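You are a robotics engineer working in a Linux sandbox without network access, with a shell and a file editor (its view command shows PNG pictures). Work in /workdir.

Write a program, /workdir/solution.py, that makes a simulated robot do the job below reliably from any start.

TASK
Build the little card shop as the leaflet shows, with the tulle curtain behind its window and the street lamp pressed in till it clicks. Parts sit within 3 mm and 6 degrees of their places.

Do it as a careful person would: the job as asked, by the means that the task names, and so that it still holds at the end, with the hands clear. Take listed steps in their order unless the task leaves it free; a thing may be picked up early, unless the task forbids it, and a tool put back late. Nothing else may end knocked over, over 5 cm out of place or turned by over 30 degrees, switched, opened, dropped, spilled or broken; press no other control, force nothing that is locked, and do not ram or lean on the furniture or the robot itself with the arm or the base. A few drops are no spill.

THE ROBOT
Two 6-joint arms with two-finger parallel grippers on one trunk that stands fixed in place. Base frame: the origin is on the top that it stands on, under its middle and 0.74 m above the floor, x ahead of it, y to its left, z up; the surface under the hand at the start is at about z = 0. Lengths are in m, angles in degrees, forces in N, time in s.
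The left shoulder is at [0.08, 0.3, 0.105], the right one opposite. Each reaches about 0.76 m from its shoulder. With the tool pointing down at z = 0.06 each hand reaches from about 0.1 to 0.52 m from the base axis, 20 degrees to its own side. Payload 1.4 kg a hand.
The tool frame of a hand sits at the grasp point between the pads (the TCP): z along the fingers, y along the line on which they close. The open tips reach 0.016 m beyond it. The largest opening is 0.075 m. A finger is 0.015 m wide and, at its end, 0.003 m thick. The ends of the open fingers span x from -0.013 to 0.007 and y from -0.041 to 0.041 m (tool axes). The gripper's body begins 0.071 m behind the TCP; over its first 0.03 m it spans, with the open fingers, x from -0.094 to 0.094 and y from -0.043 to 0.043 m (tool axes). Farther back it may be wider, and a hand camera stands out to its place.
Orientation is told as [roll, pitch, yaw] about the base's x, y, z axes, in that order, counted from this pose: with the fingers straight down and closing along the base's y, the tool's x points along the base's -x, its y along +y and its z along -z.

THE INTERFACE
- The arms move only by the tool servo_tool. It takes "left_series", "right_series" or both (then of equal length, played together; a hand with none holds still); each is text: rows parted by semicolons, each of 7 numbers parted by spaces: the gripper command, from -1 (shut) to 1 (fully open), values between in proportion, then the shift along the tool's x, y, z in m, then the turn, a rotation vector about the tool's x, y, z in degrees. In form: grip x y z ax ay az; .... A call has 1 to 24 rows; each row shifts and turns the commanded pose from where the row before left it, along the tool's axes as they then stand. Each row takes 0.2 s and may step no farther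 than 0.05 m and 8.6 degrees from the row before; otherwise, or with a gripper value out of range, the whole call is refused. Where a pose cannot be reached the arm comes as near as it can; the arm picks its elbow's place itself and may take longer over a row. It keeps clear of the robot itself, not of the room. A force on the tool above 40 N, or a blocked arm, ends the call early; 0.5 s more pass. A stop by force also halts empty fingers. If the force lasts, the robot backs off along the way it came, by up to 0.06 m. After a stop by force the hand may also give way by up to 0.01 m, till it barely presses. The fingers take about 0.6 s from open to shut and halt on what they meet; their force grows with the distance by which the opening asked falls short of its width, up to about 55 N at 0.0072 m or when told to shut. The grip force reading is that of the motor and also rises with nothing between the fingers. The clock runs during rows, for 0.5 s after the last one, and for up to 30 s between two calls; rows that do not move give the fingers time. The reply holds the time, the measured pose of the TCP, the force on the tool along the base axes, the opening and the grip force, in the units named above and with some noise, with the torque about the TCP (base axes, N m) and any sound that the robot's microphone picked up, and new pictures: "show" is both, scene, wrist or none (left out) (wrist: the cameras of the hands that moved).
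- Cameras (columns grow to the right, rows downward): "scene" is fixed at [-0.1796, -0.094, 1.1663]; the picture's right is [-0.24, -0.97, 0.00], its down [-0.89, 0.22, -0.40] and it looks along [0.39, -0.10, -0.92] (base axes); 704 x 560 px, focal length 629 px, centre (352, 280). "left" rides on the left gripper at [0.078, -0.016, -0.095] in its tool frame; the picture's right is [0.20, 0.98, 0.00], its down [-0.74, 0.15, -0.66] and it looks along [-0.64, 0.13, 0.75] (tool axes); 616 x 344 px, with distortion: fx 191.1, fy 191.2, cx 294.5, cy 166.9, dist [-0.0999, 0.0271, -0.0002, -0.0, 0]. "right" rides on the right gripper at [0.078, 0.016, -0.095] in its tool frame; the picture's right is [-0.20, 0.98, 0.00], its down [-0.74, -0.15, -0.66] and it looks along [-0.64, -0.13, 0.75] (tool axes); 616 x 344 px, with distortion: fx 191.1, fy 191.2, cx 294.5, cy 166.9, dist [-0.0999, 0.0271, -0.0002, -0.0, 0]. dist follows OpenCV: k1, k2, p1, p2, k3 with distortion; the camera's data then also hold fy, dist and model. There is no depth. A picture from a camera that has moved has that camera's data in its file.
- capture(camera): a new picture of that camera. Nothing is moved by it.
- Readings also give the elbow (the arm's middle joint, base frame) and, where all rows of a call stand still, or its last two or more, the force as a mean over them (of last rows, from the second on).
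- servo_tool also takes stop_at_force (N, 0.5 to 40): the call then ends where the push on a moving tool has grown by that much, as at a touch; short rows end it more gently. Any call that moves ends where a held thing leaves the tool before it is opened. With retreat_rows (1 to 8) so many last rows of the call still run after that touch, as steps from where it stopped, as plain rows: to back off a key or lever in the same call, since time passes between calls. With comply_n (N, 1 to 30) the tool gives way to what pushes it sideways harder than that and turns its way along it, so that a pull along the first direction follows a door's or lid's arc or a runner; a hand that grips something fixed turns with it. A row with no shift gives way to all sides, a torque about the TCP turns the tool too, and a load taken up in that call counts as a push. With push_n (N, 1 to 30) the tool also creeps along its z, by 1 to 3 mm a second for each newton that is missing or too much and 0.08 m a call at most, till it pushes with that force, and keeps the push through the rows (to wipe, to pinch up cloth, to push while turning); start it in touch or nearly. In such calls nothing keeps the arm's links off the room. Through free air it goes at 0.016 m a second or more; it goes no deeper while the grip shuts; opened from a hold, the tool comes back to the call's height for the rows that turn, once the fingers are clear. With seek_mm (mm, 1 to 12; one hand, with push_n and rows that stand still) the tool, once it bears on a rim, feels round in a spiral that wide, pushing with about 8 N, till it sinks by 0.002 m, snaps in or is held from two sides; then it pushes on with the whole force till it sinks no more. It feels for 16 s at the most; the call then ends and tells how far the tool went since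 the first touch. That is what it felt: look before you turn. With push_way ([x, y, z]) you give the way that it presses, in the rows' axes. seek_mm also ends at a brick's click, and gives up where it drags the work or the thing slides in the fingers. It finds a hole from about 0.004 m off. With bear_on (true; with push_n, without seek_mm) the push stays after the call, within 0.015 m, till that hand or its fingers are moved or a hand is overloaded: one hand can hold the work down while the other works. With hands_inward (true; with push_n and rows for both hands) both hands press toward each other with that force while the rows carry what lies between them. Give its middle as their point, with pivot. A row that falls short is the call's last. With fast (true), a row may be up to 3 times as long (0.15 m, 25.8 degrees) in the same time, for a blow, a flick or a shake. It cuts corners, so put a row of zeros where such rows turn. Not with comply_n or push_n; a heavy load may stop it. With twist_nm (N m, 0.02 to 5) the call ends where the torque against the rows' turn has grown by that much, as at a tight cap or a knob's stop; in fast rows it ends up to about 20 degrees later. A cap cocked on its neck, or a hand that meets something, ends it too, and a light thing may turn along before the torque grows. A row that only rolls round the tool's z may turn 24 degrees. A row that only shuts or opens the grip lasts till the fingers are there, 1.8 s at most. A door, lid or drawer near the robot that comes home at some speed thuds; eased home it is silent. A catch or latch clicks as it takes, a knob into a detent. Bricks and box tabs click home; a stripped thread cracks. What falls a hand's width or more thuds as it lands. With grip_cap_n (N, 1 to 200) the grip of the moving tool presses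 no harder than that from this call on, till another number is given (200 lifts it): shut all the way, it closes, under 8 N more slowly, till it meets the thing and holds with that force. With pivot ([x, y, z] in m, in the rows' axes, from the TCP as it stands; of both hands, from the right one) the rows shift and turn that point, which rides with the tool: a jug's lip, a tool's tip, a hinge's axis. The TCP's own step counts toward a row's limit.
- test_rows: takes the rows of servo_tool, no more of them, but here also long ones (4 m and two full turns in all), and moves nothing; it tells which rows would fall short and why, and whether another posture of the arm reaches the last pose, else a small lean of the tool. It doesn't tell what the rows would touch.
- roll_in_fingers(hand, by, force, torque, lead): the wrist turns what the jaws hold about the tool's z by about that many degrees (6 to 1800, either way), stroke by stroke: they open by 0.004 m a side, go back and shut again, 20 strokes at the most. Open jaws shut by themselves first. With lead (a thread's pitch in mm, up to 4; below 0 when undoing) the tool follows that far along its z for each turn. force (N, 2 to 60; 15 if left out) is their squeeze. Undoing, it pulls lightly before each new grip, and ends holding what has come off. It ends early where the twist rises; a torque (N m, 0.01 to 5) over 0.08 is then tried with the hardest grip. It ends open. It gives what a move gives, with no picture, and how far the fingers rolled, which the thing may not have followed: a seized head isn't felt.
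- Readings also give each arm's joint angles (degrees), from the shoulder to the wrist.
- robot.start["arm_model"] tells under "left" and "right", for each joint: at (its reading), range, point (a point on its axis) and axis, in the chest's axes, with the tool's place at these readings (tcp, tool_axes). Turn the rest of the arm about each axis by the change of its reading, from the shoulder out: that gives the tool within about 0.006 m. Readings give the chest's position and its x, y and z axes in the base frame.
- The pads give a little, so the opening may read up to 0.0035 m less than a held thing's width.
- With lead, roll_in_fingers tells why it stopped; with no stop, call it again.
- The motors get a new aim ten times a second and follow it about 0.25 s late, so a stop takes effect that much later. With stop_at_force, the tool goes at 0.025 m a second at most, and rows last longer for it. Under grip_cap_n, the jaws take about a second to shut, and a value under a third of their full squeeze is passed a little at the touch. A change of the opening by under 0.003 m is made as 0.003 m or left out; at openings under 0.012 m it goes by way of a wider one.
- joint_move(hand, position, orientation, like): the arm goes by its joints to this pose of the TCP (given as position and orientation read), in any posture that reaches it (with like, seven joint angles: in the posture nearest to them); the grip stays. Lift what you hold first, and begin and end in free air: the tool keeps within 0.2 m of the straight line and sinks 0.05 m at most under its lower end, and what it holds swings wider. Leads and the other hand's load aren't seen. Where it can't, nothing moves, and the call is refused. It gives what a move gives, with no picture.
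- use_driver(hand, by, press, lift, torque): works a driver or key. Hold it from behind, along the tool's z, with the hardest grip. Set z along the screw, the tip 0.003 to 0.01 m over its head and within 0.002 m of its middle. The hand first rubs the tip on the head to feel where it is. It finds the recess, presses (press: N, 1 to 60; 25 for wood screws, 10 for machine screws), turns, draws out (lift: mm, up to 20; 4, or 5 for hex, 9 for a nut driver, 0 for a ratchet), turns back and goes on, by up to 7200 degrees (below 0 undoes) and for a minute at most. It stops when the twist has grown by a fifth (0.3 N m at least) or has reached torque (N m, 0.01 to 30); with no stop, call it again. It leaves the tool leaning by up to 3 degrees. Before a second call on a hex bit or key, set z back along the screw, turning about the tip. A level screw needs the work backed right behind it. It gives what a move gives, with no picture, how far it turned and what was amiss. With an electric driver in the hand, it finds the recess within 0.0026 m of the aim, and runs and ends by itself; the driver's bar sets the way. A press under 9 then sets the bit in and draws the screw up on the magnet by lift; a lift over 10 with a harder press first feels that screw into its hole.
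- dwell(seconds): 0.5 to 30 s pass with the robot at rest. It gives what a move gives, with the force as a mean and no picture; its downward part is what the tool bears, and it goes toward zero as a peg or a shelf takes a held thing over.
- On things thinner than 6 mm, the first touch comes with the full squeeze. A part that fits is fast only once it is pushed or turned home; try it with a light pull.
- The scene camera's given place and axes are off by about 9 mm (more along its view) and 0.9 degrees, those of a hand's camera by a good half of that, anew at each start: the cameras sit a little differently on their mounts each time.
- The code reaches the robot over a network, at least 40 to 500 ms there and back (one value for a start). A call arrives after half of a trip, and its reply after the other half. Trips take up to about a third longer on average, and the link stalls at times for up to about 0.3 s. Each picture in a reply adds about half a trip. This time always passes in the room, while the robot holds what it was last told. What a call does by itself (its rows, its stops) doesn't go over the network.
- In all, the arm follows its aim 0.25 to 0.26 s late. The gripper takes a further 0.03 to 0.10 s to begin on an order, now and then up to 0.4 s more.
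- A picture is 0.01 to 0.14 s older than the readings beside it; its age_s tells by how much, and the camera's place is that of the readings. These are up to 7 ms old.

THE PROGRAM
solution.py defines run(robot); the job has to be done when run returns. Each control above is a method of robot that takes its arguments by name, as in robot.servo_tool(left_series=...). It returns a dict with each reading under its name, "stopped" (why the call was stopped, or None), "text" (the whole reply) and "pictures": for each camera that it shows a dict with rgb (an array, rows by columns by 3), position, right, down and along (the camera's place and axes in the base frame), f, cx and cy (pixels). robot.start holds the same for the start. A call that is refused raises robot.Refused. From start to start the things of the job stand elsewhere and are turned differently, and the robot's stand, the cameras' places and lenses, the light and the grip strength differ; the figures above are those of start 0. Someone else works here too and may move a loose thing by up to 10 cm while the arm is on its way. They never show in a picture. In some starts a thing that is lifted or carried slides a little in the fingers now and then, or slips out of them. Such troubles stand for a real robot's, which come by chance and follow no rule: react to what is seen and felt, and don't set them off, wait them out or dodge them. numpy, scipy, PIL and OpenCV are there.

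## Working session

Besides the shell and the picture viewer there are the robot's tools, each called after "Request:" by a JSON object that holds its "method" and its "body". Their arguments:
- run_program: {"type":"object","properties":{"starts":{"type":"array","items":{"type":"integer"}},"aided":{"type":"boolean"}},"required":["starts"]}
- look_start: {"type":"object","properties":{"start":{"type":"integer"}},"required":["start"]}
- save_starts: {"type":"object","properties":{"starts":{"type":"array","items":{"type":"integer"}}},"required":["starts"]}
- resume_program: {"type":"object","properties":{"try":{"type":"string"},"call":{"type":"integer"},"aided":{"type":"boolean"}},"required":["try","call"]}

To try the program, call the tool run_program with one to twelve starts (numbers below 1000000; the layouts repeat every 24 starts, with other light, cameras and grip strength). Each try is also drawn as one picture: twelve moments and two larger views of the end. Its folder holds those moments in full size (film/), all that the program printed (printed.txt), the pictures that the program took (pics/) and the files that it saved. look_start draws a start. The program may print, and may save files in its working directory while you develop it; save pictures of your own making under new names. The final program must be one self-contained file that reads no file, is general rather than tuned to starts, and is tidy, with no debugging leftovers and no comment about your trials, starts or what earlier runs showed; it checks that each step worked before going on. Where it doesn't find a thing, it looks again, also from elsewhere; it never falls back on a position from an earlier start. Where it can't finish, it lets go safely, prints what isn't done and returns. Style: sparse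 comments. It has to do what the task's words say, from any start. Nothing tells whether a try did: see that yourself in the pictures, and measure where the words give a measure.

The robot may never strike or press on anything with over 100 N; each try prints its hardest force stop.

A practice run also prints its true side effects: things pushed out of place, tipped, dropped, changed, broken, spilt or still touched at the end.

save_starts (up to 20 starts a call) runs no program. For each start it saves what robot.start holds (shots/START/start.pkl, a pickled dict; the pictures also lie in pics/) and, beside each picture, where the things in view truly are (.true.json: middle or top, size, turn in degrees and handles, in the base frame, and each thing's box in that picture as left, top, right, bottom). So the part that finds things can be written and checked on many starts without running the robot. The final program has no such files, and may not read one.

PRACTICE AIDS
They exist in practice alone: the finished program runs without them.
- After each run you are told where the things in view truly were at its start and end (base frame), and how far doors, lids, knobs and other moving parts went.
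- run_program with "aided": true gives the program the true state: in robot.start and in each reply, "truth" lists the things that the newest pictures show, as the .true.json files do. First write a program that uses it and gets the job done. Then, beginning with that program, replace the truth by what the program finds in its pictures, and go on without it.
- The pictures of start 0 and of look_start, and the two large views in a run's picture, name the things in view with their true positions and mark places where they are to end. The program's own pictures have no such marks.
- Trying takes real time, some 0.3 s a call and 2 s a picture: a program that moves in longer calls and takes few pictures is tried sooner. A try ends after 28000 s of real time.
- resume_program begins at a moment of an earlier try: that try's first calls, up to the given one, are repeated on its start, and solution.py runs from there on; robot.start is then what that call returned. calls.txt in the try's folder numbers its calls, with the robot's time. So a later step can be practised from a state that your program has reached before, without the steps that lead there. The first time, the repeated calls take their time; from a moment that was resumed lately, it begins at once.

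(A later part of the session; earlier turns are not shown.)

```bash
cd /workdir && cat src/i_bench.py
```

```text
# ---------------------------------------------------------------- the work place

def spread_out(q, count):
    """Of many joint angles, a few that differ as much as can be."""
    chosen = [0]
    for _ in range(count - 1):
        apart = np.linalg.norm((q[:, None] - q[chosen]) * [1.5, 1, 1, 1, 1, .5], axis=2)
        chosen.append(apart.min(1).argmax())
    return list(q[chosen])


class Bench:
    """Keeps track of where things are, and moves the hand about between them."""

    def __init__(self, robot):
        self.arm, self.random = Arm(robot), np.random.default_rng(1)
        self.plinth, self.rack = Thing('plinth', PLINTH), Thing('rack', RACK)
        self.parts, self.load, self.margin = kit(self.plinth, self.rack), None, 45
        for part in self.parts:
            if part.slot:
                part.base, part.local = self.rack, part.slot.local

    def family(self, thing):
        """A thing and all that it carries, each with its pose in the thing's frame."""
        members = {thing: EYE}
        for part in self.parts:
            if part.base is thing:
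                members.update({member: part.local @ T for member, T in self.family(part).items()})
        return members

    def obstacles(self, *others):
        roots = [t for t in [self.plinth, self.rack] + self.parts if t.base is None and t.local is not None]
        return [(thing.shape, root.pose @ T) for root in roots for thing, T in self.family(root).items()
                if thing not in others]

    def space(self):
        load = self.load and (self.load.shape, self.load.local)
        return Space(self.arm.model, self.obstacles(), max(self.arm.gap, self.arm.opening), load)

    def ceiling(self):
        tops = [apply(T, shape.corners)[:, 2].max() for shape, T in self.obstacles()]
        return max([POST_TOP] + tops) + self.margin + 6 * bool(self.load)

    def rise(self):
        path = self.space().column(self.arm.q, self.ceiling())
        if len(path) > 1:
            self.arm.go(path[1:])
        if not self.arm.in_step:
            self.arm.set_aim()

    def travel(self, q):
        self.rise()
        self.arm.go(self.space().route(self.arm.q, q, self.ceiling()))

    def joints(self, hand, pivot):
        q, _ = within_reach(self.arm.model, hand, pivot, 12)
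        if np.isnan(q).any():
            raise NoWay('out of reach')
        return q

    def way_down(self, hand, pivot):
        """Joint angles from over the ceiling down to a pose of the hand."""
        return self.space().column(self.joints(hand, pivot), self.ceiling())[::-1]

    def viewpoints(self, target, near, far, slant=0, count=20000):
        """Joint angles, over the ceiling, from which the camera has a point well in view."""
        model, space, draw = self.arm.model, self.space(), lambda a, b: self.random.uniform(a, b, count)
        lean, wide = (20 + slant / 2, 1.2) if self.load else (40 + slant, .7 + slant / 60)
        cameras = turn('z', draw(-180, 180)) @ turn('x', draw(-lean, lean)) @ turn('y', draw(-lean, lean)) @ DOWN @ MOUNT
        sight = unit(np.c_[draw(-wide, wide), draw(-.5, -.2), np.ones(count)])
        sight *= draw(near, far)[:, None]
        rays = (cameras[:, :3, :3] @ sight[..., None])[..., 0]
        cameras[:, :3, 3] = target - rays
        hands = cameras @ inv(model.mount)
        k = (unit(rays)[:, 2] < slant / 100 - .6) & (from_base(hands) > 150) & (from_base(hands @ inv(WRIST_TO_TCP)) > 115)
        if self.load:
            mount = inv(self.load.local) @ model.mount
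            k &= ~self.load.shape.hides(mount[:3, 3], apply(mount, sight), 25)
        seen = k.copy()
        for shape, T in self.obstacles():
            spot = apply(inv(T), [target])
            if shape.distance(spot)[0] > 1:
                seen[seen] = ~shape.hides(spot[0], apply(inv(T), cameras[seen, :3, 3]), 0)
        q = model.joints(hands[seen if seen.sum() > k.sum() / 10 else k])
        q = q[(model.room(q) > 3) & (q[:, 0] < 50) & (q[:, 2] > 30)][:2000]
        q = q[space.height(model.pose(q)) > self.ceiling() + 8][:400]
        return q[space.clearance(q) > 25] if len(q) else q

    def tour(self, stops):
        """Takes a picture at each of the joint angles, the nearest first."""
        views = []
        while stops:
            with contextlib.suppress(NoWay):
                self.travel(stops.pop(np.abs(stops - self.arm.q).max(1).argmin()))
            views.append(self.arm.look())
        return views

    def watch(self, targets, near, far):
        """Takes a picture of each of the points, from a place that is not far to go to."""
        views = []
        for target in targets:
            q = self.viewpoints(target, near, far)
            if len(q):
                views += self.tour([q[np.abs(q - self.arm.q).max(1).argsort()[len(q) // 20]]])
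        return views

    def circle_round(self, target, count, near=170, far=300):
        """Takes pictures of a point from different sides."""
        for extra, slant in ((0, 0), (100, 0), (200, 30)):
            q = self.viewpoints(target, near, far + extra, slant)
            if len(q) > 20:
                break
        return self.tour(spread_out(q[np.abs(q - self.arm.q).max(1).argsort()] if len(q) else self.arm.q[None], count))

    def sweep(self):
        """Pictures of the whole work place."""
        rounds = [(r, a) for r, way in ((440, 1), (190, -1)) for a in [25, -8, -40, -72, -105][::way]]
        return self.watch([apply(shift(*BASE) @ turn('z', a), [(r, 0, 0)])[0] for r, a in rounds], 280, 340)

    def screens(self, view, *others):
        held = [(self.load.shape, view.hand @ self.load.local)] if self.load and self.load not in others else []
        return [view.fingers, (ARM_FOOT, EYE), (UPPER_ARM, view.shoulder)] + held + self.obstacles(*others)

    def sights(self, views, *others):
        return [(view, EYE, self.screens(view, *others)) for view in views]

    def floors(self, views):
        """Those of the pictures in which the plinth's floor can be read."""
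        for view in views:
            view.board = read_floor(view, [view.fingers])
        return [view for view in views if view.board]

    def calibrate(self, floors):
        """Looks at the plinth from all round and fits the arm to that; gives the pictures."""
        for _ in range(4):
            self.plinth.put(level(floors[-1].camera @ floors[-1].board[0], 0))
            views = self.circle_round(apply(self.plinth.pose, [(0, 25, FLOOR)])[0], 9)
            fresh = self.floors(views)
            for used in (floors + fresh, fresh) if len(fresh) > 5 else ():
                model, errors = calibrate(self.arm.model, used)
                if errors.max() < 4:
                    self.arm.model, self.margin = model, 14
                    used[-1].place(model)
                    self.plinth.put(level(used[-1].camera @ used[-1].board[0], 0))
                    return views
            floors = fresh or floors
        raise Trouble('the arm could not be calibrated')

    def survey(self):
        self.arm.opening, views, floors = 10, [], []
        for _ in range(3):
            if not floors:
                views = self.sweep()
                floors = self.floors(views)
        if not floors:
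            raise Trouble('the plinth is nowhere to be seen')
        views += self.calibrate(floors)
        for view in views:
            view.place(self.arm.model)
        loose = [self.rack] + [part for part in self.parts if not part.slot]
        for thing in sorted(loose, key=lambda thing: -thing.shape.high[0]):
            self.search(thing, views)
        for thing in loose:
            if thing.local is None or not self.confirm(thing):
                self.find(thing)

    def assembly(self, thing):
        """The shape and the coloured points of a thing with all that it carries."""
        family = self.family(thing)
        return (joined([(member.shape, T) for member, T in family.items()]),
                [(apply(T, [point])[0], colour) for member, T in family.items()
                 for point, colour in PAINT.get(member.shape, [])])

    def match(self, thing, T, views, reach, swing):
        """Fits a thing's outline near T; gives the pose and the support."""
        shape, sights = self.assembly(thing)[0], self.sights(views, *self.family(thing))
        sights.sort(key=lambda s: -len(s[0].outline(shape, T, s[2])[0]) / np.sum((s[0].camera - T)[:3, 3] ** 2))
        middle = apply(T, [(thing.shape.low + thing.shape.high) / 2])[0]
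        radius = np.abs(apply(T, shape.corners) - middle)[:, :2].max()
        swing = 0 if thing.round and not fallen(T) else swing
        ranges = span(reach, 1.5), span(reach, 1.5), 0, 0, 0, span(swing, min(100 / radius, 7.5))
        if thing.dropped:
            return fit(shape, T, sights[:6], ranges, (9, 9, 1.5, 3, 3, swing + .1), 1., inv(T) @ shift(*middle))
        play = 1 if thing.base is None else 4
        return fit(shape, level(T, T[2, 3]), sights[:6], ranges, (9, 9, .3 * play, .1 * play, .1 * play, swing + .1), 1.)

    def room_on_table(self, z, limit, *others):
        """For each cell of the table, how far the nearest thing is at a height."""
        taken = self.obstacles(*others) + [(ROOM, EYE), (ARM_FOOT, EYE)]
        return np.min([shape.distance(apply(inv(T), TABLE + [0, 0, z]), limit) for shape, T in taken], 0)

    def search(self, thing, views, near=None):
        """Looks for a thing by its colours and outline; tells whether it seems to be there.

        A dropped thing may lie in any way, on the table or on something flat.
        """
        (shape, paint), family, found = self.assembly(thing), self.family(thing), [(0, None, 0)]
        small = shape.high[0] < 25
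        for floor in (0, RACK_FLOOR, FLOOR) if thing.dropped else (0,):
            allowed = self.room_on_table(floor + 4, 10, *family) > 3
            if floor:
                allowed &= self.room_on_table(floor - 2, 10, *family) < 0
            if near is not None:
                allowed &= np.linalg.norm(TABLE[..., :2] - near[:2], axis=2) < 200
            for A in attitudes(thing.shape)[:None if thing.dropped else 1] if paint and allowed.any() else ():
                A, circuit = shift(z=floor) @ A, 360 if fallen(A) else 1 if thing.round else 360 / thing.turns
                peaks = colour_peaks([(apply(A, [point])[0], colour) for point, colour in paint], views,
                                     np.arange(0, circuit, 15 if small else 4), allowed, 3)
                found += [(colour, *self.match(thing, T @ A, views, 7.5, 45 if small else 6))
                          for colour, T in peaks if colour > .2]
        colour, T, support = max(found, key=lambda f: f[0] * f[2])
        self.found = colour, support
        if colour * support > .15:
            thing.put(T)
        return colour * support > .15

    def locate(self, thing, views, reach, swing):
        """Renews a thing's pose from pictures; tells whether it is there."""
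        T, support = self.match(thing, thing.pose, views, reach, swing)
        self.support = support
        there = support > (.3 if thing is self.rack else .39)
        if there:
            thing.put(T, thing.base)
        return there

    def confirm(self, thing):
        """Looks closely at where a thing seems to be; tells whether it is there."""
        views = self.circle_round(thing.middle + [0, 0, 12], 4 if thing is self.rack or thing.dropped else 2, 150, 260)
        if thing.shape is ROOF:
            thing.put(max((self.match(thing, thing.pose @ turn('z', a), views, 3, 2) for a in (0, 180)),
                          key=lambda f: f[1])[0])
        return self.locate(thing, views, 6, 4) and (thing is not self.plinth or self.track_plinth(views[-1]))

    def find(self, thing):
        """Looks for a thing round where it last was, and then everywhere."""
        for n, near in enumerate(([] if thing.local is None else [thing.pose[:3, 3]] * 2) + [None] * 2):
            thing.dropped |= n > 0 and thing.shape in FALLEN
            views = self.sweep() if near is None else self.circle_round(near + [0, 0, 20], 4, 260, 360)
            if thing is self.plinth and any(self.track_plinth(view) for view in views[::-1]):
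                return
            if self.search(thing, views, near) and self.confirm(thing):
                return
        raise Trouble(f'the {thing.name} is nowhere to be seen')

    def read_plinth(self, view):
        """The plinth's pose from its floor, or None where that does not show."""
        view.board = read_floor(view, self.screens(view, self.plinth), self.plinth.pose)
        if view.board:
            T, cov = view.camera @ view.board[0], view.board[1]
            off = vector(inv(T) @ level(T, 0))[2:5]
            return T @ frame(cov[:, 2:5] @ np.linalg.solve(cov[2:5, 2:5] + np.diag([.5, .15, .15]) ** 2, off))

    def track_plinth(self, view):
        """Renews the plinth's pose from its floor, its outline or its walls; tells whether it was seen."""
        known, T, support = self.plinth.pose, self.read_plinth(view), 1
        if T is None or np.linalg.norm((T - known)[:3, 3]) > 5:
            fits = [align(PLINTH, U, self.sights([view], self.plinth), level(U, 0), (1, 1, .2, .05, .05, .4))
                    for U in (known, T) if U is not None]
            T, support = max(fits, key=lambda f: f[1])
            view.dbg = support
        if support > .47:
            self.plinth.put(T)
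        return support > .47 or self.match(self.plinth, known, [view], 1.5, 0)[1] > .39

    def track(self, host, views):
        """Renews the pose of what a part stands in or goes into."""
        if not (self.track_plinth(views[-1]) if host is self.plinth else host is None or self.locate(host, views, 1.5, 0)):
            raise Astray(host.base or host)

    def stance(self, part, views):
        """The pose in which a part that has been set in shows in pictures, and the support for it."""
        racked, sights = part.base is self.rack, self.sights(views, part)
        lean = 12 * (racked or part.shape in CARDS)
        ranges = span(15 if racked else 1.5, 1.5), span(1.5, 1.5), 0, span(lean, 1), 0, 0
        T, support = fit(part.shape, part.pose, sights, ranges, (1 + 8 * racked, 1, .5, lean / 2 + .7, .7, 1), 1., shift(z=4))
        fits = [(T, support)]
        for side in (-1, 1) if lean and not racked else ():
            poses = part.pose @ jams(part.shape, side)
            T = poses[score_poses(part.shape, part.pose, poses, sights, 1.).argmax()]
            T, support = align(part.shape, T, sights, T, (1, .5, .3, 1, .3, .5))
            fits.append((T, support - .05))
        return max(fits, key=lambda f: f[1])

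    def examine(self, part):
        """Looks at a part that has been set in; gives its pose as seen, or None if it does not show there."""
        top, views = apply(part.pose, [(0, 0, part.shape.high[2] + 2)])[0], []
        host = self.rack if part.base is self.rack else self.plinth
        if np.linalg.norm((self.arm.pose[:3, 3] - top)[:2]) < 60:
            views.append(self.arm.look())
        if part.shape in CARDS or host is self.rack or not views:
            views += self.circle_round(top, 2, 150, 240)
        T, support = self.stance(part, views)
        if support < .43 or tilt_of(T) > 2.5:
            views += self.circle_round(top, 4, 150, 240)
            self.track(host, views)
            T, support = self.stance(part, views)
        self.seen = support, vector(inv(part.pose) @ T), len(views)
        colours = [likeness(views, apply(T, [point]), colour)[0] for point, colour in PAINT.get(part.shape, [])]
        return T if support + .2 * np.mean(colours or [.5]) > .38 else None
```

```bash
cd /workdir && cat src/g_arm.py src/h_plan.py
```

```text
# ---------------------------------------------------------------- motion

LAG = np.array([.2, .45, .42, .27, .4, .33])
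PARKED = np.array([0, 10, 70, 80, 90, 0.])
MOST_SAG = np.array([.6, 2, 3, 1.5, .6, .6])
STIFFNESS = np.array([80, 80, 80, 40, 10, 10.])
SIDESTEPS = np.vstack([(0, 0)] + [circle(r, 0, sides=10)[:, :2] for r in (7, 15, 25, 36)])


class Trouble(Exception):
    """A step did not go as it should."""


class NoWay(Trouble):
    """A motion could not be planned."""


class Astray(Trouble):
    def __init__(self, thing):
        super().__init__(f'the {thing.name} is not where it was')
        self.thing = thing


def servo_rows(path, opening):
    poses = MOTORS.pose(path)
    return ['%.4f %.6f %.6f %.6f %.4f %.4f %.4f' % (min(opening / 37.5 - 1, 1), *v[:3] / 1000, *v[3:])
            for v in vector(inv(poses[:-1]) @ poses[1:])]


class Arm:
    """The right arm; q is what its motors read and aim what they were last told."""

    def __init__(self, robot):
        self.robot, self.model, self.clicked = robot, Kinematics(USUAL), False
        self.note(robot.start)
        self.aim, self.opening = self.q, self.gap
        self.sag, self.in_step = np.array([0, .45, -.5, .2, 0, 0]), False

    def note(self, reply):
        roll, pitch, yaw = reply['right_orientation']
        self.q = MOTORS.joints(shift(*np.asarray(reply['right_position']) * 1000) @ turn('z', yaw)
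                               @ turn('y', pitch) @ turn('x', roll) @ DOWN)
        self.gap, self.reply = max(reply['right_finger_gap'] * 1000, 0), reply
        self.clicked |= any(word in reply.get('text', '') for word in ('snap', 'click'))

    @property
    def pose(self):
        return self.model.pose(self.q)

    def send(self, path, **options):
        """Plays joint angles as rows, with more rows between those far apart; tells whether all were reached."""
        aims, reached = [self.aim], True
        for q in np.reshape(path, (-1, 6)):
            step = vector(inv(MOTORS.pose(aims[-1])) @ MOTORS.pose(q))
            size = max(np.linalg.norm(step[:3]) / 32, np.linalg.norm(step[3:]) / 7,
                       np.abs(q - aims[-1]).max() / 8)
            aims.extend(np.linspace(aims[-1], q, int(size) + 2)[1:])
        rows = servo_rows(aims, self.opening)
        for i in range(0, len(rows), 24):
            self.note(self.robot.servo_tool(right_series=';'.join(rows[i:i + 24]), **options))
            if self.reply['stopped']:
                self.aim, self.in_step = self.q, False
                raise Trouble(self.reply['stopped'])
            reached &= 'out of reach' not in self.reply['text']
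        self.aim, self.in_step = (aims[-1], self.in_step) if reached else (self.q - self.sag, False)
        return reached

    def go(self, path, free=True, **options):
        """Follows a path, allowing for each joint's sag and friction; in free air it learns the sag."""
        path = np.reshape(path, (-1, 6))
        steps = np.diff(np.vstack([self.q, path]), axis=0)
        if self.send(path - self.sag + LAG * np.clip(steps / .12, -1, 1), **options) and free:
            self.learn(self.q - path[-1], .6 * (np.abs(steps[-1]) > .4))
        if free and np.linalg.norm(self.pose[:3, 3] - self.model.pose(path[-1])[:3, 3]) > 18:
            self.in_step = False
            raise Trouble('the hand did not get where it was sent')

    def falls_short(self, route, way):
        """Asks the robot whether its own body bars a way that begins at the end of a route."""
        route = route[np.linspace(0, len(route) - 1, 10).astype(int)]
        rows = servo_rows(np.vstack([self.aim, route, way[-14:] - self.sag]), self.opening)
        text = self.robot.test_rows(right_series=';'.join(rows))['text']
        return any(int(row) > len(route) for row in re.findall(r'\d+', text.split('(')[0]))

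    def learn(self, error, gain):
        """Adds to the sag, but not what a nearly straight elbow makes of a tiny error in reach."""
        straight = np.clip((60 - self.q[2]) / 20, 0, 1)
        error = error - straight * error[2] * np.array([0, -.5, 1, -.5, 0, 0])
        self.sag = np.clip(self.sag + gain * error, -MOST_SAG, MOST_SAG)

    def nudge(self, step):
        """Moves some joints by a little, each with a run-up, while friction holds the others."""
        q, moved = self.q + step, step != 0
        rest = np.where(moved, q - self.sag, self.aim)
        self.send(rest + moved * (LAG * np.c_[[-1, -1, 1, 1, 0]] - np.c_[[.5, .5, 0, 0, 0]]))
        self.learn(self.q - q, .4 * moved)

    def ease(self):
        """Takes the strain off the joints."""
        self.send(self.q - self.sag)

    def dip(self, angle):
        """Turns the shoulder alone, which lowers or raises the hand along a known arc."""
        aim = np.tile(self.aim, (3, 1))
        aim[:, 1] = self.q[1] - self.sag[1] + np.sign(angle) * LAG[1] + angle * np.array([.4, .8, 1])
        self.send(aim)

    def press(self, point, force):
        """Bears straight down with a force at a frame fixed to the tool."""
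        down = -(self.pose @ point)[2, :3]
        turns = np.degrees(np.degrees(force * down @ self.model.jacobian(self.q, point)[:3] / 1000) / STIFFNESS)
        self.send(np.linspace(self.aim, self.q - self.sag + turns + LAG * np.clip(turns, -1, 1), 4)[1:])

    def set_aim(self):
        """Ties the servo's aim to a known pose; for free air only."""
        self.aim, T = self.q, MOTORS.pose(self.q)
        angles = Rotation.from_matrix((T @ DOWN)[:3, :3]).as_euler('xyz', degrees=True)
        with contextlib.suppress(self.robot.Refused):
            self.note(self.robot.joint_move(hand='right', position=(T[:3, 3] / 1000).tolist(),
                                            orientation=angles.tolist(), like=self.reply['right_joint angles']))
            self.in_step = True

    def fingers(self, opening):
        self.opening = opening
        self.send(self.aim, grip_cap_n=200)

    def slacken(self):
        """Holds on with hardly any force."""
        self.send([self.aim] * 4, grip_cap_n=1)

    def look(self):
        return View(self.robot.capture(camera='right')['pictures']['right'], self.gap, self.model)


def within_reach(model, hands, pivots, most):
    """Leans poses outward about the pivots by as little as the joints allow.

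    Gives the joint angles (NaN where no lean will do) and the lean.
    """
    angles = np.arange(0, most + .1, .4)
    wrist = (hands @ inv(WRIST_TO_TCP))[..., :3, 3] - BASE
    hinge = shift(*np.moveaxis(pivots, -1, 0)) @ turn('z', np.degrees(np.arctan2(wrist[..., 1], wrist[..., 0])))
    q = model.joints(hinge[..., None, :, :] @ turn('y', -angles) @ (inv(hinge) @ hands)[..., None, :, :])
    ok = model.room(q) > 1
    first = ok.argmax(-1)
    q = np.take_along_axis(q, first[..., None, None], -2)[..., 0, :]
    return np.where(ok.any(-1)[..., None], q, np.nan), angles[first]


def straight(a, b, step=8.):
    """Poses from a (left out) to b."""
    v = vector(inv(a) @ b)
    n = int(max(np.linalg.norm(v[:3]) / step, np.linalg.norm(v[3:]) / step * 2)) + 1
    return a @ frame(np.linspace(0, 1, n + 1)[1:, None] * v)


class Space:
    """Knows what stands in the way of the hand and its load."""

    def __init__(self, model, obstacles, gap, load=None):
        self.model, self.obstacles = model, obstacles + [(ROOM, np.eye(4))]
        self.bodies = [(hand_shape(round(gap)), np.eye(4)), (CAMERA, np.eye(4))] + ([load] if load else [])
        self.corners = np.vstack([apply(T, shape.corners) for shape, T in self.bodies])

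    def height(self, hands):
        return apply(hands, self.corners)[..., 2].min(-1)

    def from_foot(self, q):
        """How far the hand is from the arm's foot, and its camera from the upper arm."""
        shoulder, *_, hands = MOTORS.links(q)
        x, y, _ = apply(inv(shoulder) @ hands, [(75, 20, -126)])[:, 0].T
        return np.min([np.hypot(x - 22, y) - 29] + [separation(shape, hands @ T, [(ARM_FOOT, EYE)])
                                                    for shape, T in self.bodies if shape is not CAMERA], 0)

    def clearance(self, q):
        q = np.reshape(q, (-1, 6))
        shoulder, elbow, forearm, hands = self.model.links(q)
        out = [separation(shape, hands @ T, self.obstacles) for shape, T in self.bodies] + [self.from_foot(q)]
        bones = np.concatenate([apply(shoulder, grid([0], [0], range(100, 265, 40))),
                                apply(elbow, grid(range(0, 245, 40), [0], [50])),
                                forearm[:, None, :3, 3]], 1)
        out += [shape.distance(apply(inv(T), bones), 65).min(1) - 35 for shape, T in self.obstacles]
        return np.min(out, 0)

    def clearance_between(self, a, b):
        """The least clearance on each of the ways from joint angles a to b."""
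        return self.clearance(np.linspace(a, b, 5)[1:]).reshape(4, -1).min(0)

    def column(self, q, ceiling):
        """Joint angles that lift the hand from q till all of it is over the ceiling.

        It steps aside where the joints or the arm's foot do not let it go straight up.
        """
        path, T = [q], self.model.pose(q)
        foot = self.corners[apply(T, self.corners)[:, 2].argmin()]
        while self.height(T) < ceiling:
            ways = shift(*SIDESTEPS.T, min(15, ceiling + 1 - self.height(T))) @ T
            q, lean = within_reach(self.model, ways, apply(ways, [foot])[:, 0], 10)
            k = np.flatnonzero(np.isfinite(q).all(1))
            if not len(k) or len(path) > 20:
                raise NoWay('no way up for the hand')
            if k[0] or lean[0] > 3 or self.from_foot(q[:1])[0] < 30:
                cost = ((SIDESTEPS[k] ** 2).sum(1) / 200 + lean[k] / 3 - self.from_foot(q[k]) / 4
                        + 20 * np.exp(-self.clearance_between(path[-1], q[k]) / 2.5))
                k = k[cost.argsort()]
            path.append(q[k[0]])
            T = self.model.pose(path[-1])

    def route(self, a, b, ceiling):
        """Joint angles from a to b, with the forearm raised so as to pass over everything."""
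        need = min(self.clearance([a, b]).min(), 25) - 1
        floor = min(self.height(self.model.pose([a, b])).min(), ceiling) - 1
        direct = np.linspace(a, b, int(np.abs(b - a).max() / 6) + 2)
        bow = (np.sin(np.linspace(0, np.pi, len(direct)))[:, None] ** .6).round(6)
        paths = [direct - bow * [0, shoulder, elbow - shoulder * .7, 0, 0, 0]
                 for elbow, shoulder in sorted(grid(range(0, 41, 4), range(0, 31, 10)).tolist(), key=sum)]
        high = [np.r_[q[0], PARKED[1:5], q[5]] for q in (a, b)]
        paths.append(np.vstack([np.linspace(*leg, 12) for leg in zip([a] + high, high + [b])]))
        for q in paths:
            if (self.model.room(q[1:]).min() > min(self.model.room(a), 0)
                    and self.height(self.model.pose(q)).min() > floor and self.clearance(q).min() > need):
                return q[1:]
        raise NoWay('no free way for the arm')


# ---------------------------------------------------------------- choosing a grasp

def by_tips(pose):
    """Tells whether only the fingertips can get at a part: it has fallen, or stands right at the arm's foot."""
    return bool(fallen(pose) or from_base(pose) < 82)


def grasps(part, tips):
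    """Poses of the TCP in a part's frame, the side and tilt of each, and how poor a hold each is."""
    step = 15 if part.round else 90 if part.shape in (COUNTER, CHIMNEY) else 180
    holds = grid([0], FALLEN[part.shape][1]) if tips else part.holds
    side, tilt, k = grid(range(0, 360, step), span(175 if tips else 55, 5), range(len(holds))).T
    x, z = holds[k.astype(int)].T
    cost = np.hypot((x - x[0]) / 25, (z - z[0]) / 8) + (0 if tips else (tilt / 25) ** 2)
    if part.shape is LAMP and not tips:
        cost += (z < LANTERN) * (tilt / 10) ** 2
    return shift(x, 0, z) @ turn('z', side) @ turn('y', tilt) @ DOWN @ shift(z=-11 * tips), side, tilt, cost


def width(part, grasp):
    """The part's breadth between the fingers."""
    corners = part.shape.corners
    return 2 * apply(inv(grasp), corners[corners[:, 2] > min(grasp[2, 3] - 14, corners[:, 2].max() - 1)])[:, 1].max()


def site_cost(model, obstacles, part, site, poses, rise, play):
    """How awkward each grasp is for a part at a site, with the fingers open by play."""
    sites, hands = shift(z=[0, rise]) @ site, site @ poses
    q, lean = within_reach(model, sites[:, None] @ poses, sites[:, None, :3, 3], 4)
    cost = 2 * np.exp(-model.room(q).min(0).clip(0) / 3) + 2 * lean[0] + lean[1] + (hands[:, 2, 1] / .25) ** 2
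    cost += 3 * (1 - model.room(q + np.sign(q) * [0, 0, 0, 0, 0, 4]).min(0)).clip(0)
    cost[np.isnan(q).any((0, 2)) | (hands[:, 2, 2] > -.5) | (np.abs(hands[:, 2, 1]) > .4)] = np.inf
    gaps = np.round([width(part, G) + play for G in poses])
    for gap in np.unique(gaps):
        k, space = (gaps == gap) & np.isfinite(cost), Space(model, obstacles, gap)
        if k.any():
            clear = np.minimum(space.clearance(q[0, k]), space.height(hands[k]))
            cost[k] += np.where(clear > 1, 6 * np.exp(-clear.clip(0) / 2.5), np.inf)
            cost[k] += (30 - space.from_foot(q[0, k])) / 4
    return cost


def rank_grasps(model, obstacles, part, start, depth, site):
    """(cost, grasp, site) for the ways to carry a part from start, where it sits that deep, to a site; best first."""
    poses, side, tilt, cost = grasps(part, by_tips(start))
    for grasp in part.failures:
        cost += 4 * (np.linalg.norm(vector(inv(grasp) @ poses), axis=1) < 12)
    take = cost + site_cost(model, obstacles, part, start, poses, depth + 6, part.play)
    if np.isinf(take).all():
        return []
    if part.shape is LAMP and site.depth:
        # It goes in held by its foot, with the fingertips just over the floor.
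        leave = site_cost(model, obstacles, part, shift(z=6) @ site.pose, poses, 6, 11)
        leave[poses[:, 2, 3] == LANTERN] = np.inf
    else:
        leave = site_cost(model, obstacles, part, site.pose, poses, site.depth + 4, 11)
    i, j = np.flatnonzero(np.isfinite(take)), np.flatnonzero(np.isfinite(leave))
    i, j = (index[k] for index, k in zip((i, j), np.nonzero(tilt[i, None] == tilt[j])))
    spin = side[j] - side[i]
    same = (spin * part.turns % 360 == 0) & (np.abs(turn('z', spin) @ poses[i] - poses[j]).max((1, 2)) < .1)
    i, j, spin = i[same], j[same], spin[same]
    best = np.argsort(take[i] + leave[j])
    best = best[np.sort(np.unique(i[best], return_index=True)[1])][:200]
    return [(take[i[k]] + leave[j[k]], poses[i[k]], site.turned(spin[k])) for k in best]
```

```bash
cd /workdir && cat src/c_parts.py src/d_view.py src/e_search.py
```

```text
# ---------------------------------------------------------------- the kit

FLOOR, POST_TOP, RAIL_TOP, RACK_FLOOR, RIDGE, LANTERN = 16., 101., 18., 6., 46., 63.
UP = (0, 0, 1)
POSTS = list(itertools.product((-72, 72), (-22, 62)))
SOCKETS = [oblong(-53.5, -14.5, 23.5, 44.5, FLOOR), oblong(-7.5, 59.5, -10, -6, FLOOR),
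           oblong(-58.5, -17.5, -41, -37, FLOOR), circle(11.5, FLOOR, 26, 14),
           circle(10.5, FLOOR, 6, -58), circle(10.5, FLOOR, 46, -58), circle(9.5, FLOOR, -80, -60)]


def rectangle(x0, x1, z0, z1):
    return [(x0, z0), (x1, z0), (x1, z1), (x0, z1)]


def arch(radius, centre, x=0.):
    a = np.linspace(0, np.pi, 13)
    return [(x - radius, 0), (x + radius, 0), *zip(x + radius * np.cos(a), centre + radius * np.sin(a))]


def card(width, height, *openings):
    return Shape([panel(rectangle(-width / 2, width / 2, 0, height))],
                 [(upright(m, side * 1.5), (0, side, 0)) for m in openings for side in (1, -1)], step=2)


PLINTH = Shape([box(-100, 100, -80, 80, 0, FLOOR)]
               + [box(x - 7, x + 7, y - 7, y + 7, FLOOR, POST_TOP) for x, y in POSTS],
               [(outline, UP) for outline in SOCKETS], step=3)
RACK = Shape([box(-88, 88, -130, 130, 0, RACK_FLOOR)]
             + [box(-80, 80, y - 8, y + 8, RACK_FLOOR, RAIL_TOP) for y in span(112, 56)],
             [(oblong(-80, 80, y - 2, y + 2, RAIL_TOP), UP) for y in span(112, 56)], step=4)
REAR_WALL, SIDE_WALL, SIGN = card(137, 84), card(77, 84), card(56, 36)
FRONT_WALL = card(137, 84, arch(16, 45, -38), rectangle(-4, 56, 14, 68))
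CURTAIN = card(66, 78, rectangle(-28, 28, 14, 69))
GATE = Shape([panel(arch(20, 48))])
CARDS = CURTAIN, GATE, SIGN
COUNTER = Shape([box(-19, 19, -10, 10, 0, 34)])
CHIMNEY = Shape([box(-9, 9, -9, 9, 0, 34)])
DRESS_FORM = Shape([lathe((11, 0), (11, 7), (2.5, 10), (2.5, 19.5), (13, 19.5), (11.3, 30), (7.2, 42),
                          (9.7, 54), (9.5, 60.6), (2.5, 64), (2.5, 70))])
LAMP = Shape([lathe((9, 0), (9, 12), (3.8, 16.7), (3.8, 55.3), (6.6, 55.3), (7.4, 68.3), (8.7, 68.3), (.3, 76))])
POT = Shape([lathe((10, 0), (10, 14), (11.7, 18), (11.7, 23), (9.7, 28))])
ROOF = Shape([np.array([oblong(-85, 85, -55, 55, 0), oblong(-85, 85, -55, 55, 6),
                        oblong(-56, 56, -18, 18, 30)]), box(-52, 52, -15, 15, 30, RIDGE)],
             [(oblong(-44.5, 12.5, -2, 2, RIDGE), UP), (oblong(25.5, 44.5, -9.5, 9.5, RIDGE), UP)], step=2)

# What the hand keeps out of: the leaflets, the scene camera's pole and the arm's own foot.
ROOM = Shape([np.array([oblong(x, 700, -1000, 500, z) for x, z in ((515, 0), (515, 60), (640, 280))]),
              box(-60, 55, -55, 55, 0, 500)], step=20)
ARM_FOOT = Shape([lathe((42, 0), (42, 150)) + BASE, box(-40, 40, -102, 102, 0, 8) + BASE], step=8)
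UPPER_ARM = Shape([box(-35, 35, -40, 40, -30, 290)], step=20)
CAMERA = Shape([box(-10, 100, -5, 38, -140, -85)], step=8)


@functools.cache
def hand_shape(gap):
    """The fingers at an opening and the gripper's body, in the tool's frame."""
    sections = [(-70, -92, 23), (-60, -84, 23), (-48, -68, 23), (-25, -41, 12.5), (-11, -26, 7.5), (15, -7, 3)]
    fingers = [np.array([oblong(back, 6, *sorted([side * gap / 2, side * (gap / 2 + thick)]), z)
                         for z, back, thick in sections]) for side in (1, -1)]
    return Shape(fingers + [box(-96, 6, -44, 44, -101, -69), box(-80, -10, -35, 35, -200, -101)], step=3)


# Shade, redness and blueness (logarithms, against the bare table), then the spread of each.
RED, BRICK = (-1.2, 1, .25, .5, .3, .2), (-1.05, .42, -.25, .3, .15, .25)
SLATE, BLACK = (-.85, .1, .1, .2, .07, .07), (-1.45, .08, .03, .45, .12, .15)
IRON, GLOW = (-1.6, -.03, 0, .5, .1, .15), (-.15, .02, -.35, .3, .08, .15)
CLAY, ROSE = (-1.05, .5, -.45, .3, .15, .35), (-1.05, .4, .26, .6, .22, .13)
GREY, PALE = (-.5, -.01, .19, .35, .05, .05), (0, -.05, .16, .2, .05, .05)
PINK, GREEN = (-.47, .2, .11, .2, .12, .07), (-.43, -.1, -.03, .2, .12, .07)
WOOD, HOLE = (-.35, .15, -.2, .25, .07, .13), (-1.7, .1, .2, .6, .17, .1)


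def dots(colour, xs, ys, zs):
    return [(point, colour) for point in grid(xs, ys, zs)]


PAINT = {
    PLINTH: dots(PALE, [-40, -15, 26, 75], [-68], [FLOOR]),
    RACK: dots(WOOD, [-80, 80], [-84, -28, 28, 84], [RACK_FLOOR]),
    REAR_WALL: dots(PINK, [-55, -20, 20, 55], [0], [54]),
    SIDE_WALL: dots(GREEN, [-20, 20], [0], [54]),
    COUNTER: dots(RED, [-15, 0, 15], [0], [10, 32]),
    CHIMNEY: dots(BRICK, [0], [0], [6, 16]) + dots(SLATE, [0], [0], [33]),
    DRESS_FORM: dots(BLACK, [0], [0], [4, 25, 42, 56]),
    LAMP: dots(IRON, [0], [0], [6, 25, 42]) + dots(GLOW, [0], [0], [61]),
    POT: dots(CLAY, [0], [0], [4, 14]) + dots(ROSE, [0], [0], [28]),
    ROOF: (dots(GREY, [-45, -30, 0, 18], [-9, 9], [RIDGE]) + dots(HOLE, [35], [0], [RIDGE])
           + dots(PALE, [-70, 0, 70], [-40, 40], [15])),
}


# For parts that may fall over: how they come to lie, and at what heights they are gripped then.
ON_END, ON_FACE, ON_HEAD = turn('y', 90), turn('x', 90), turn('y', 180)
FALLEN = {COUNTER: ([ON_END, ON_FACE, ON_HEAD], [22, 26, 17, 12]), CHIMNEY: ([ON_END, ON_HEAD], [22, 26, 17, 12]),
          POT: ([turn('y', 85)], [20, 17]), DRESS_FORM: ([turn('y', 95)], [56]), LAMP: ([ON_END], [66])}


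def attitudes(shape):
    """The ways in which a shape rests with its middle over the origin, upright first."""
    out = [EYE]
    for R in FALLEN.get(shape, [[]])[0]:
        corners = apply(R, shape.corners)
        out.append(shift(*-(corners.min(0) + corners.max(0))[:2] / 2, -corners[:, 2].min()) @ R)
    return out


def jams(shape, side):
    """Poses of a card that has one corner in its slot and rides on the rim with the other."""
    out, lean = grid(range(1, 17, 2), span(12, 2)).T
    half = shape.high[0]
    return (shift(z=4) @ turn('x', lean) @ shift(side * (half - out), 0, -4)
            @ turn('y', side * np.degrees(np.arctan2(8, 2 * half - out))) @ shift(-side * half))


class Thing:
    """Something that rests on the table, on another thing or in the hand; turns: its symmetry."""

    def __init__(self, name, shape, turns=1):
        self.name, self.shape, self.turns, self.round = name, shape, turns, turns > 4
        self.base, self.local, self.dropped = None, None, False

    @property
    def pose(self):
        return self.local if self.base is None else self.base.pose @ self.local

    @property
    def middle(self):
        return apply(self.pose, [(self.shape.low + self.shape.high) / 2])[0]

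    def put(self, pose, base=None):
        self.base, self.local = base, pose if base is None else inv(base.pose) @ pose


class Site:
    """A place for a part: where it enters its host (None: the table), and how far it goes in."""

    def __init__(self, host, mouth, depth, attitude=EYE):
        self.host, self.mouth, self.depth, self.attitude = host, mouth, depth, attitude
        self.local = shift(*mouth) @ shift(z=-depth) @ attitude

    @property
    def pose(self):
        return self.local if self.host is None else self.host.pose @ self.local

    def turned(self, angle):
        return Site(self.host, self.mouth, self.depth, self.attitude @ turn('z', angle))


class Part(Thing):
    """A piece of the kit; holds: the (x, z) at which it may be gripped, best first.

    A card is noted as upright in its slot; sway tells how far its top leans out of that.
    """

    def __init__(self, name, shape, turns, home, holds, slot=None):
        super().__init__(name, shape, turns)
        self.home, self.holds, self.slot = home, np.array(holds), slot
        self.seated, self.settings, self.failures, self.sway, self.bias = False, 0, [], 0, 0

    @property
    def play(self):
        """By how much the fingers open wider than the part to pick it up."""
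        return max(20, 2 * abs(self.sway) + 9)

    @property
    def depth(self):
        """How deep it sits in what carries it."""
        return next((site.depth for site in (self.home, self.slot) if site and site.host is self.base), 0)


def kit(plinth, rack):
    """The parts in the leaflet's order."""
    def floor(x, y):
        return Site(plinth, (x, y, FLOOR), 8)

    def grooves(x, y, yaw=0):
        return Site(plinth, (x, y, POST_TOP), POST_TOP - FLOOR, turn('z', yaw))

    def slot(x, y):
        return Site(rack, (x, y, RAIL_TOP), RAIL_TOP - RACK_FLOOR)
    roof = Part('roof', ROOF, 1, Site(plinth, (0, 20, POST_TOP), 6), grid([0, 15, -15], [47]))
    side = grid([0, 10, -10], [70, 77])
    front = [(-17, 76), (0, 80), (-17, 67), (-17, 58), (-32, 76), (20, 80)]
    return [
        Part('counter', COUNTER, 2, floor(-34, 34), grid([0, 7], [31, 36])),
        Part('dress form', DRESS_FORM, 24, floor(26, 14), [(0, 54), (0, 63)]),
        Part('curtain', CURTAIN, 2, floor(26, -8), grid([18, -18], [77]), slot(40, -112)),
        Part('rear wall', REAR_WALL, 2, grooves(0, 62), grid([0, 20, -20], [66, 76, 56]), slot(0, 112)),
        Part('left wall', SIDE_WALL, 2, grooves(-72, 20, 90), side, slot(-40, 0)),
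        Part('right wall', SIDE_WALL, 2, grooves(72, 20, 90), side, slot(40, -56)),
        Part('gate', GATE, 2, floor(-38, -39), [(0, 60)], slot(-50, -112)),
        Part('front wall', FRONT_WALL, 1, grooves(0, -22), front, slot(0, 56)),
        Part('left pot', POT, 24, floor(6, -58), [(0, 27)]),
        Part('right pot', POT, 24, floor(46, -58), [(0, 27)]),
        Part('lamp', LAMP, 24, floor(-80, -60), [(0, 23), (0, LANTERN)]),
        roof,
        Part('chimney', CHIMNEY, 4, Site(roof, (35, 0, RIDGE), 8), grid([0], [28, 33])),
        Part('sign', SIGN, 2, Site(roof, (-16, 0, RIDGE), 8), grid([0, 10, -10], [31, 34]), slot(-45, -56)),
    ]


# ---------------------------------------------------------------- pictures

def sample(image, uv):
    flat = uv.reshape(-1, 2).astype(np.float32)
    rows = np.pad(flat, ((0, 1024 - len(flat) % 1024), (0, 0))).reshape(-1, 1024, 2)
    out = cv2.remap(image, rows, None, cv2.INTER_LINEAR, borderMode=cv2.BORDER_REPLICATE)
    return out.reshape((-1,) + image.shape[2:])[:len(flat)].reshape(uv.shape[:-1] + image.shape[2:])


def steepest(image):
    return np.percentile(np.hypot(*np.gradient(image)), 99.5) + 1e-3


class View:
    """One picture of the hand camera."""

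    def __init__(self, picture, gap, model):
        self.rgb = picture['rgb'].astype(np.float32)
        self.grey = self.rgb.mean(2)
        self.light = (self.rgb / 255) ** 2.2
        self.sharpness = steepest(self.grey) / steepest(cv2.GaussianBlur(self.grey, (0, 0), 1.5))
        self.focal = np.array([picture['f'], picture.get('fy', picture['f'])])
        self.centre = np.array([picture['cx'], picture['cy']])
        self.dist = np.asarray(picture.get('dist', np.zeros(5)))
        told = shift(*np.asarray(picture['position']) * 1000)
        told[:3, :3] = np.transpose([picture['right'], picture['down'], picture['along']])
        self.q = MOTORS.joints(frame(vector(told)) @ inv(MOUNT))
        self.gap, self.board, self.tints, self.fields = gap, None, None, {}
        self.place(model)

    def place(self, model):
        self.shoulder, *_, self.hand = model.links(self.q)
        self.camera = self.hand @ model.mount
        self.fingers = hand_shape(round(self.gap)), self.hand

    def warp(self, xy):
        k1, k2, p1, p2, k3 = self.dist
        x, y = xy[..., 0], xy[..., 1]
        r = np.minimum(x * x + y * y, 6)
        gain = 1 + r * (k1 + r * (k2 + r * k3))
        return np.stack([x * gain + 2 * p1 * x * y + p2 * (r + 2 * x * x),
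                         y * gain + 2 * p2 * x * y + p1 * (r + 2 * y * y)], -1)

    def pixel(self, X):
        """Pixels of points in the camera's frame."""
        xy = np.clip(X[..., :2] / np.maximum(X[..., 2:], 1e-3), -9, 9)
        return np.where(X[..., 2:] > 5, self.warp(xy) * self.focal + self.centre, -99)

    def ray(self, uv):
        xy = seen = (uv - self.centre) / self.focal
        for _ in range(15):
            xy = xy + .8 * (seen - self.warp(xy))
        return np.concatenate([xy, np.ones_like(xy[..., :1])], -1)

    def inside(self, uv, border=3):
        return ((uv > border) & (uv < np.array(self.grey.shape[::-1]) - 1 - border)).all(-1)

    def on_plane(self, uv, z):
        d = self.ray(uv) @ self.camera[:3, :3].T
        return self.camera[:3, 3] + d * (z - self.camera[2, 3]) / np.minimum(d[..., 2:], -1e-3)

    def hidden(self, X, screens, grow=1.):
        """Which of the world points X lie behind one of the (shape, pose) screens."""
        out = np.zeros(len(X), bool)
        for shape, T in screens:
            local = apply(inv(T), np.vstack([self.camera[:3, 3], X]))
            out |= shape.hides(local[0], local[1:], grow)
        return out

    def outline(self, shape, T, screens=()):
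        """Points on the edges of a shape that can be seen from here, and their directions."""
        eye = (inv(T) @ self.camera)[:3, 3]
        front = ((eye - shape.points) * shape.normals).sum(-1) > 0
        k = np.flatnonzero((front[0] != front[1]) | (front[0] & shape.sharp))
        k = k[self.inside(self.pixel(apply(inv(self.camera) @ T, shape.points[k])))]
        k = k[~shape.hides(eye, shape.points[k], -.1)]
        k = k[~self.hidden(apply(T, shape.points[k]), screens)]
        return shape.points[k], shape.along[k]

    def project_edges(self, T, points, along):
        """Pixel, normal and length in the picture of each piece of edge."""
        T = inv(self.camera) @ T
        uv = self.pixel(apply(T, points))
        way = self.pixel(apply(T, points + along)) - uv
        return uv, unit(way[..., ::-1] * [1, -1]), np.linalg.norm(way, axis=-1)

    def edge_field(self, blur):
        """Each pixel's edge as a vector at twice its angle, of length 1 on a clear edge's crest."""
        if blur not in self.fields:
            gy, gx = np.gradient(cv2.GaussianBlur(self.light ** .4, (0, 0), blur), axis=(0, 1))
            crest = cv2.dilate((gx * gx + gy * gy).sum(2), np.ones((2 * round(2 * blur) + 1,) * 2))
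            field = np.dstack([(gx * gx - gy * gy).sum(2), 2 * (gx * gy).sum(2)])
            self.fields[blur] = field / (crest + (.025 / blur) ** 2)[..., None]
        return self.fields[blur]

    def find_edges(self, uv, normal, reach):
        """Offset along each normal of the likeliest edge, and its contrast from 0 to 1."""
        steps = np.arange(-reach - 1.5, reach + 1.6, .5)
        line = uv[:, None] + normal[:, None] * steps[:, None]
        side = normal[:, None, ::-1] * [.7, -.7]
        light = sum(sample(self.light, line + k * side) for k in (-1, 0, 1)) / 3
        light = (light[:, :-2] + 2 * light[:, 1:-1] + light[:, 2:]) / 4
        scale = (light.mean(1, keepdims=True) + .01) ** .6
        slope = np.linalg.norm((light[:, 2:] - light[:, :-2]) / scale, axis=2)
        a, b, c, at = slope[:, :-2], slope[:, 1:-1], slope[:, 2:], steps[3:-3]
        contrast = np.where((b >= a) & (b > c), b * b / (b * b + (.05 * self.sharpness) ** 2), 0)
        best = (contrast * np.exp(-(at / reach) ** 2)).argmax(1)
        a, b, c, contrast = (x[np.arange(len(uv)), best] for x in (a, b, c, contrast))
        return at[best] + .25 * np.clip((c - a) / (2 * b - a - c + 1e-9), -1, 1), contrast


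def score_poses(shape, T, poses, sights, blur=.7):
    """How well a shape's outline, as it shows at T, lies on edges at each of the poses near T."""
    score, total = np.zeros(len(poses)), 5.
    for view, carrier, screens in sights:
        points, along = view.outline(shape, carrier @ T, screens)
        k = slice(None, None, len(points) // 150 + 1)
        uv, normal, length = view.project_edges(carrier @ poses, points[k], along[k] * k.step)
        (a, b), (x, y) = np.moveaxis(sample(view.edge_field(blur), uv), -1, 0), np.moveaxis(normal, -1, 0)
        length = np.median(length, 0)
        score += (a * (x * x - y * y) + 2 * b * x * y).clip(-.2) @ length
        total += length.sum()
    return score / total


def align(shape, T, sights, prior, spread, reaches=(4, 2.5, 1.5), about=np.eye(4)):
    """Fits a shape's pose to edges in pictures.

    Each sight is (view, carrier, screens), with the shape at carrier @ T. The fit is drawn
    toward the pose prior by the spread of the six coordinates of the shape's frame about.
    Gives the pose and the share of the outline that lies on an edge.
    """
    nudges, support = frame(.05 * np.eye(6)), 0.
    for reach in reaches:
        rows = []
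        for view, carrier, screens in sights:
            points, along = view.outline(shape, carrier @ T, screens)
            if len(points):
                uv, normal, length = view.project_edges(carrier @ T, points, along)
                moved = view.pixel(apply(inv(view.camera) @ carrier @ T @ nudges, points))
                rows.append(np.c_[((moved - uv) * normal).sum(-1).T / .05,
                                  np.transpose(view.find_edges(uv, normal, reach)), length])
        if not rows:
            return T, 0.
        rows = np.vstack(rows)
        J, (offset, contrast, length) = rows[:, :6], rows[:, 6:].T
        off = vector(inv(prior @ about) @ T @ about)
        P = (vector(inv(prior @ about) @ T @ nudges @ about) - off).T / .05 / np.reshape(spread, (6, 1))
        step = np.zeros(6)
        for scale in np.array([1, .6, .4, .3, .3]) * reach:
            weight = contrast * length / (1 + ((offset - J @ step) / scale) ** 2) ** 2
            step = np.linalg.solve(J.T * weight @ J + P.T @ P, J.T * weight @ offset - P.T @ (off / spread))
        T = T @ frame(step)
        support = (contrast * (np.abs(offset - J @ step) < .7)) @ length / (length.sum() + 5)
    return T, support


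def fit(shape, T, sights, ranges, spread, blur=.7, about=np.eye(4)):
    """Tries all offsets from T that the six ranges make in the frame about, and aligns the best."""
    poses = T @ about @ frame(grid(*ranges)) @ inv(about)
    best = poses[score_poses(shape, T, poses, sights, blur).argmax()]
    return align(shape, best, sights, T, spread, (2 + 1.5 * blur, 2, 1.5), about)


class Imprint:
    """The edges that a part shows in the hand, as points in the tool's frame."""

    def __init__(self, view, shape, local, screens):
        field = view.edge_field(.7)
        uv = np.argwhere(np.linalg.norm(field, axis=2) > .45)[:, ::-1]
        uv = uv[view.inside(uv)]
        camera = inv(view.hand @ local) @ view.camera
        share = shape.depth(camera[:3, 3], apply(camera, view.ray(uv) * 400), .6)
        X = apply(view.camera, view.ray(uv) * 400 * share[:, None])
        k = np.flatnonzero(share < 1)
        k = k[~view.hidden(X[k], screens, 1.5)]
        k = k[::len(k) // 400 + 1]
        self.points, self.edges = apply(inv(view.hand), X[k]), field[uv[k, 1], uv[k, 0]]

    def follow(self, view, screens):
        """The part's motion in the tool's frame: it slides mostly downward, and turns between the pads."""
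        k = ~view.hidden(apply(view.hand, self.points), screens, 3)
        down = unit(-view.hand[2, :3] * [1, 0, 1])
        ways = np.array([np.cross([0, 1, 0], down), down, (0, 0, 0)])

        def score(slides, blur):
            motions = shift(*(slides @ ways).T) @ turn('y', slides[:, 2])
            seen = sample(view.edge_field(blur), view.pixel(apply(inv(view.camera) @ view.hand @ motions, self.points[k])))
            match = (seen * self.edges[k]).sum((1, 2)) / ((self.edges[k] ** 2).sum() + 25)
            return match - np.linalg.norm(slides * [.012, .004, .004], axis=1), motions
        if k.sum() < 30:
            return EYE
        slides = grid(span(4, 1), range(-3, 13), span(8, 1))
        slides = slides[score(slides, 1.)[0].argmax()] + grid(*[span(1, .25)] * 3)
        (scores, motions), (still, _) = score(slides, .7), score(np.zeros((1, 3)), .7)
        self.dbg = still[0], scores.max(), slides[scores.argmax()]
        if scores.max() < still[0] + .1:
            return EYE
        self.points = apply(motions[scores.argmax()], self.points)
        return motions[scores.argmax()]


# ---------------------------------------------------------------- searching the table

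CELL = 3
TABLE = grid(range(-180, 480, CELL), range(-900, 90, CELL), [0]).reshape(220, 330, 3)


def tints(view):
    """Each pixel's shade, redness and blueness against the bare table; NaN on the hand itself."""
    hand = np.zeros(view.grey.shape, np.uint8)
    for rings in view.fingers[0].lofts:
        for piece in zip(rings, rings[1:]):
            X = apply(inv(view.camera) @ view.hand, np.linspace(*piece, 6).reshape(-1, 3))
            if X[:, 2].min() > 5:
                cv2.fillConvexPoly(hand, cv2.convexHull(view.pixel(X).astype(np.int32)), 1)
    hand = cv2.dilate(hand, np.ones((9, 9))) > 0
    colour = np.where(hand[..., None], np.nan, np.log(view.rgb + 10))
    uv = view.pixel(apply(inv(view.camera), TABLE[60:210:4, 80:280:4].reshape(-1, 3)))
    mat = sample(colour, uv[view.inside(uv)])
    mat = mat[mat[:, 0] - mat[:, 2] > .12]
    if len(mat) < 20:
        return colour * np.nan
    mat = np.median(mat[mat[:, 1] >= np.median(mat[:, 1]) - .3], 0)
    return (colour - mat) @ np.float32([[0, 1, 0], [1, -1, -1], [0, 0, 1]])


def likeness(views, X, colour):
    """How well, from 0 to 1, the pictures agree that the points X have a colour."""
    votes, total = 0., .5
    for view in views:
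        if view.tints is None:
            view.tints = tints(view)
        local = apply(inv(view.camera), X.reshape(-1, 3))
        uv = view.pixel(local)
        k = view.inside(uv)
        vote = np.full(len(uv), np.nan)
        vote[k] = np.exp(-(((sample(view.tints, uv[k]) - colour[:3]) / colour[3:]) ** 2).sum(1) / 4)
        weight = np.isfinite(vote) / (1 + (np.linalg.norm(local, axis=1) / 400) ** 4)
        votes, total = votes + np.nan_to_num(vote) * weight, total + weight
    return (votes / total).reshape(X.shape[:-1]).astype(np.float32)


def colour_peaks(paint, views, yaws, allowed, count):
    """The likeliest poses on the table for a thing with coloured points, and their scores."""
    maps = {}
    scores = np.zeros((len(yaws),) + TABLE.shape[:2], np.float32)
    for point, colour in paint:
        key = round(point[2]), colour
        if key not in maps:
            maps[key] = np.log(likeness(views, TABLE + [0, 0, point[2]], colour) + .08)
        for score, (x, y, _) in zip(scores, apply(turn('z', yaws), [point])[:, 0] / CELL):
            score += cv2.warpAffine(maps[key], np.float32([[1, 0, -y], [0, 1, -x]]), score.shape[::-1],
                                    borderValue=-2.5)
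    best, peaks = np.exp(scores.max(0) / len(paint)) * allowed, []
    for _ in range(count):
        i, j = np.unravel_index(best.argmax(), best.shape)
        peaks.append((best[i, j], shift(*TABLE[i, j]) @ turn('z', yaws[scores[:, i, j].argmax()])))
        best[np.linalg.norm(TABLE - TABLE[i, j], axis=2) < 25] = 0
    return peaks
```

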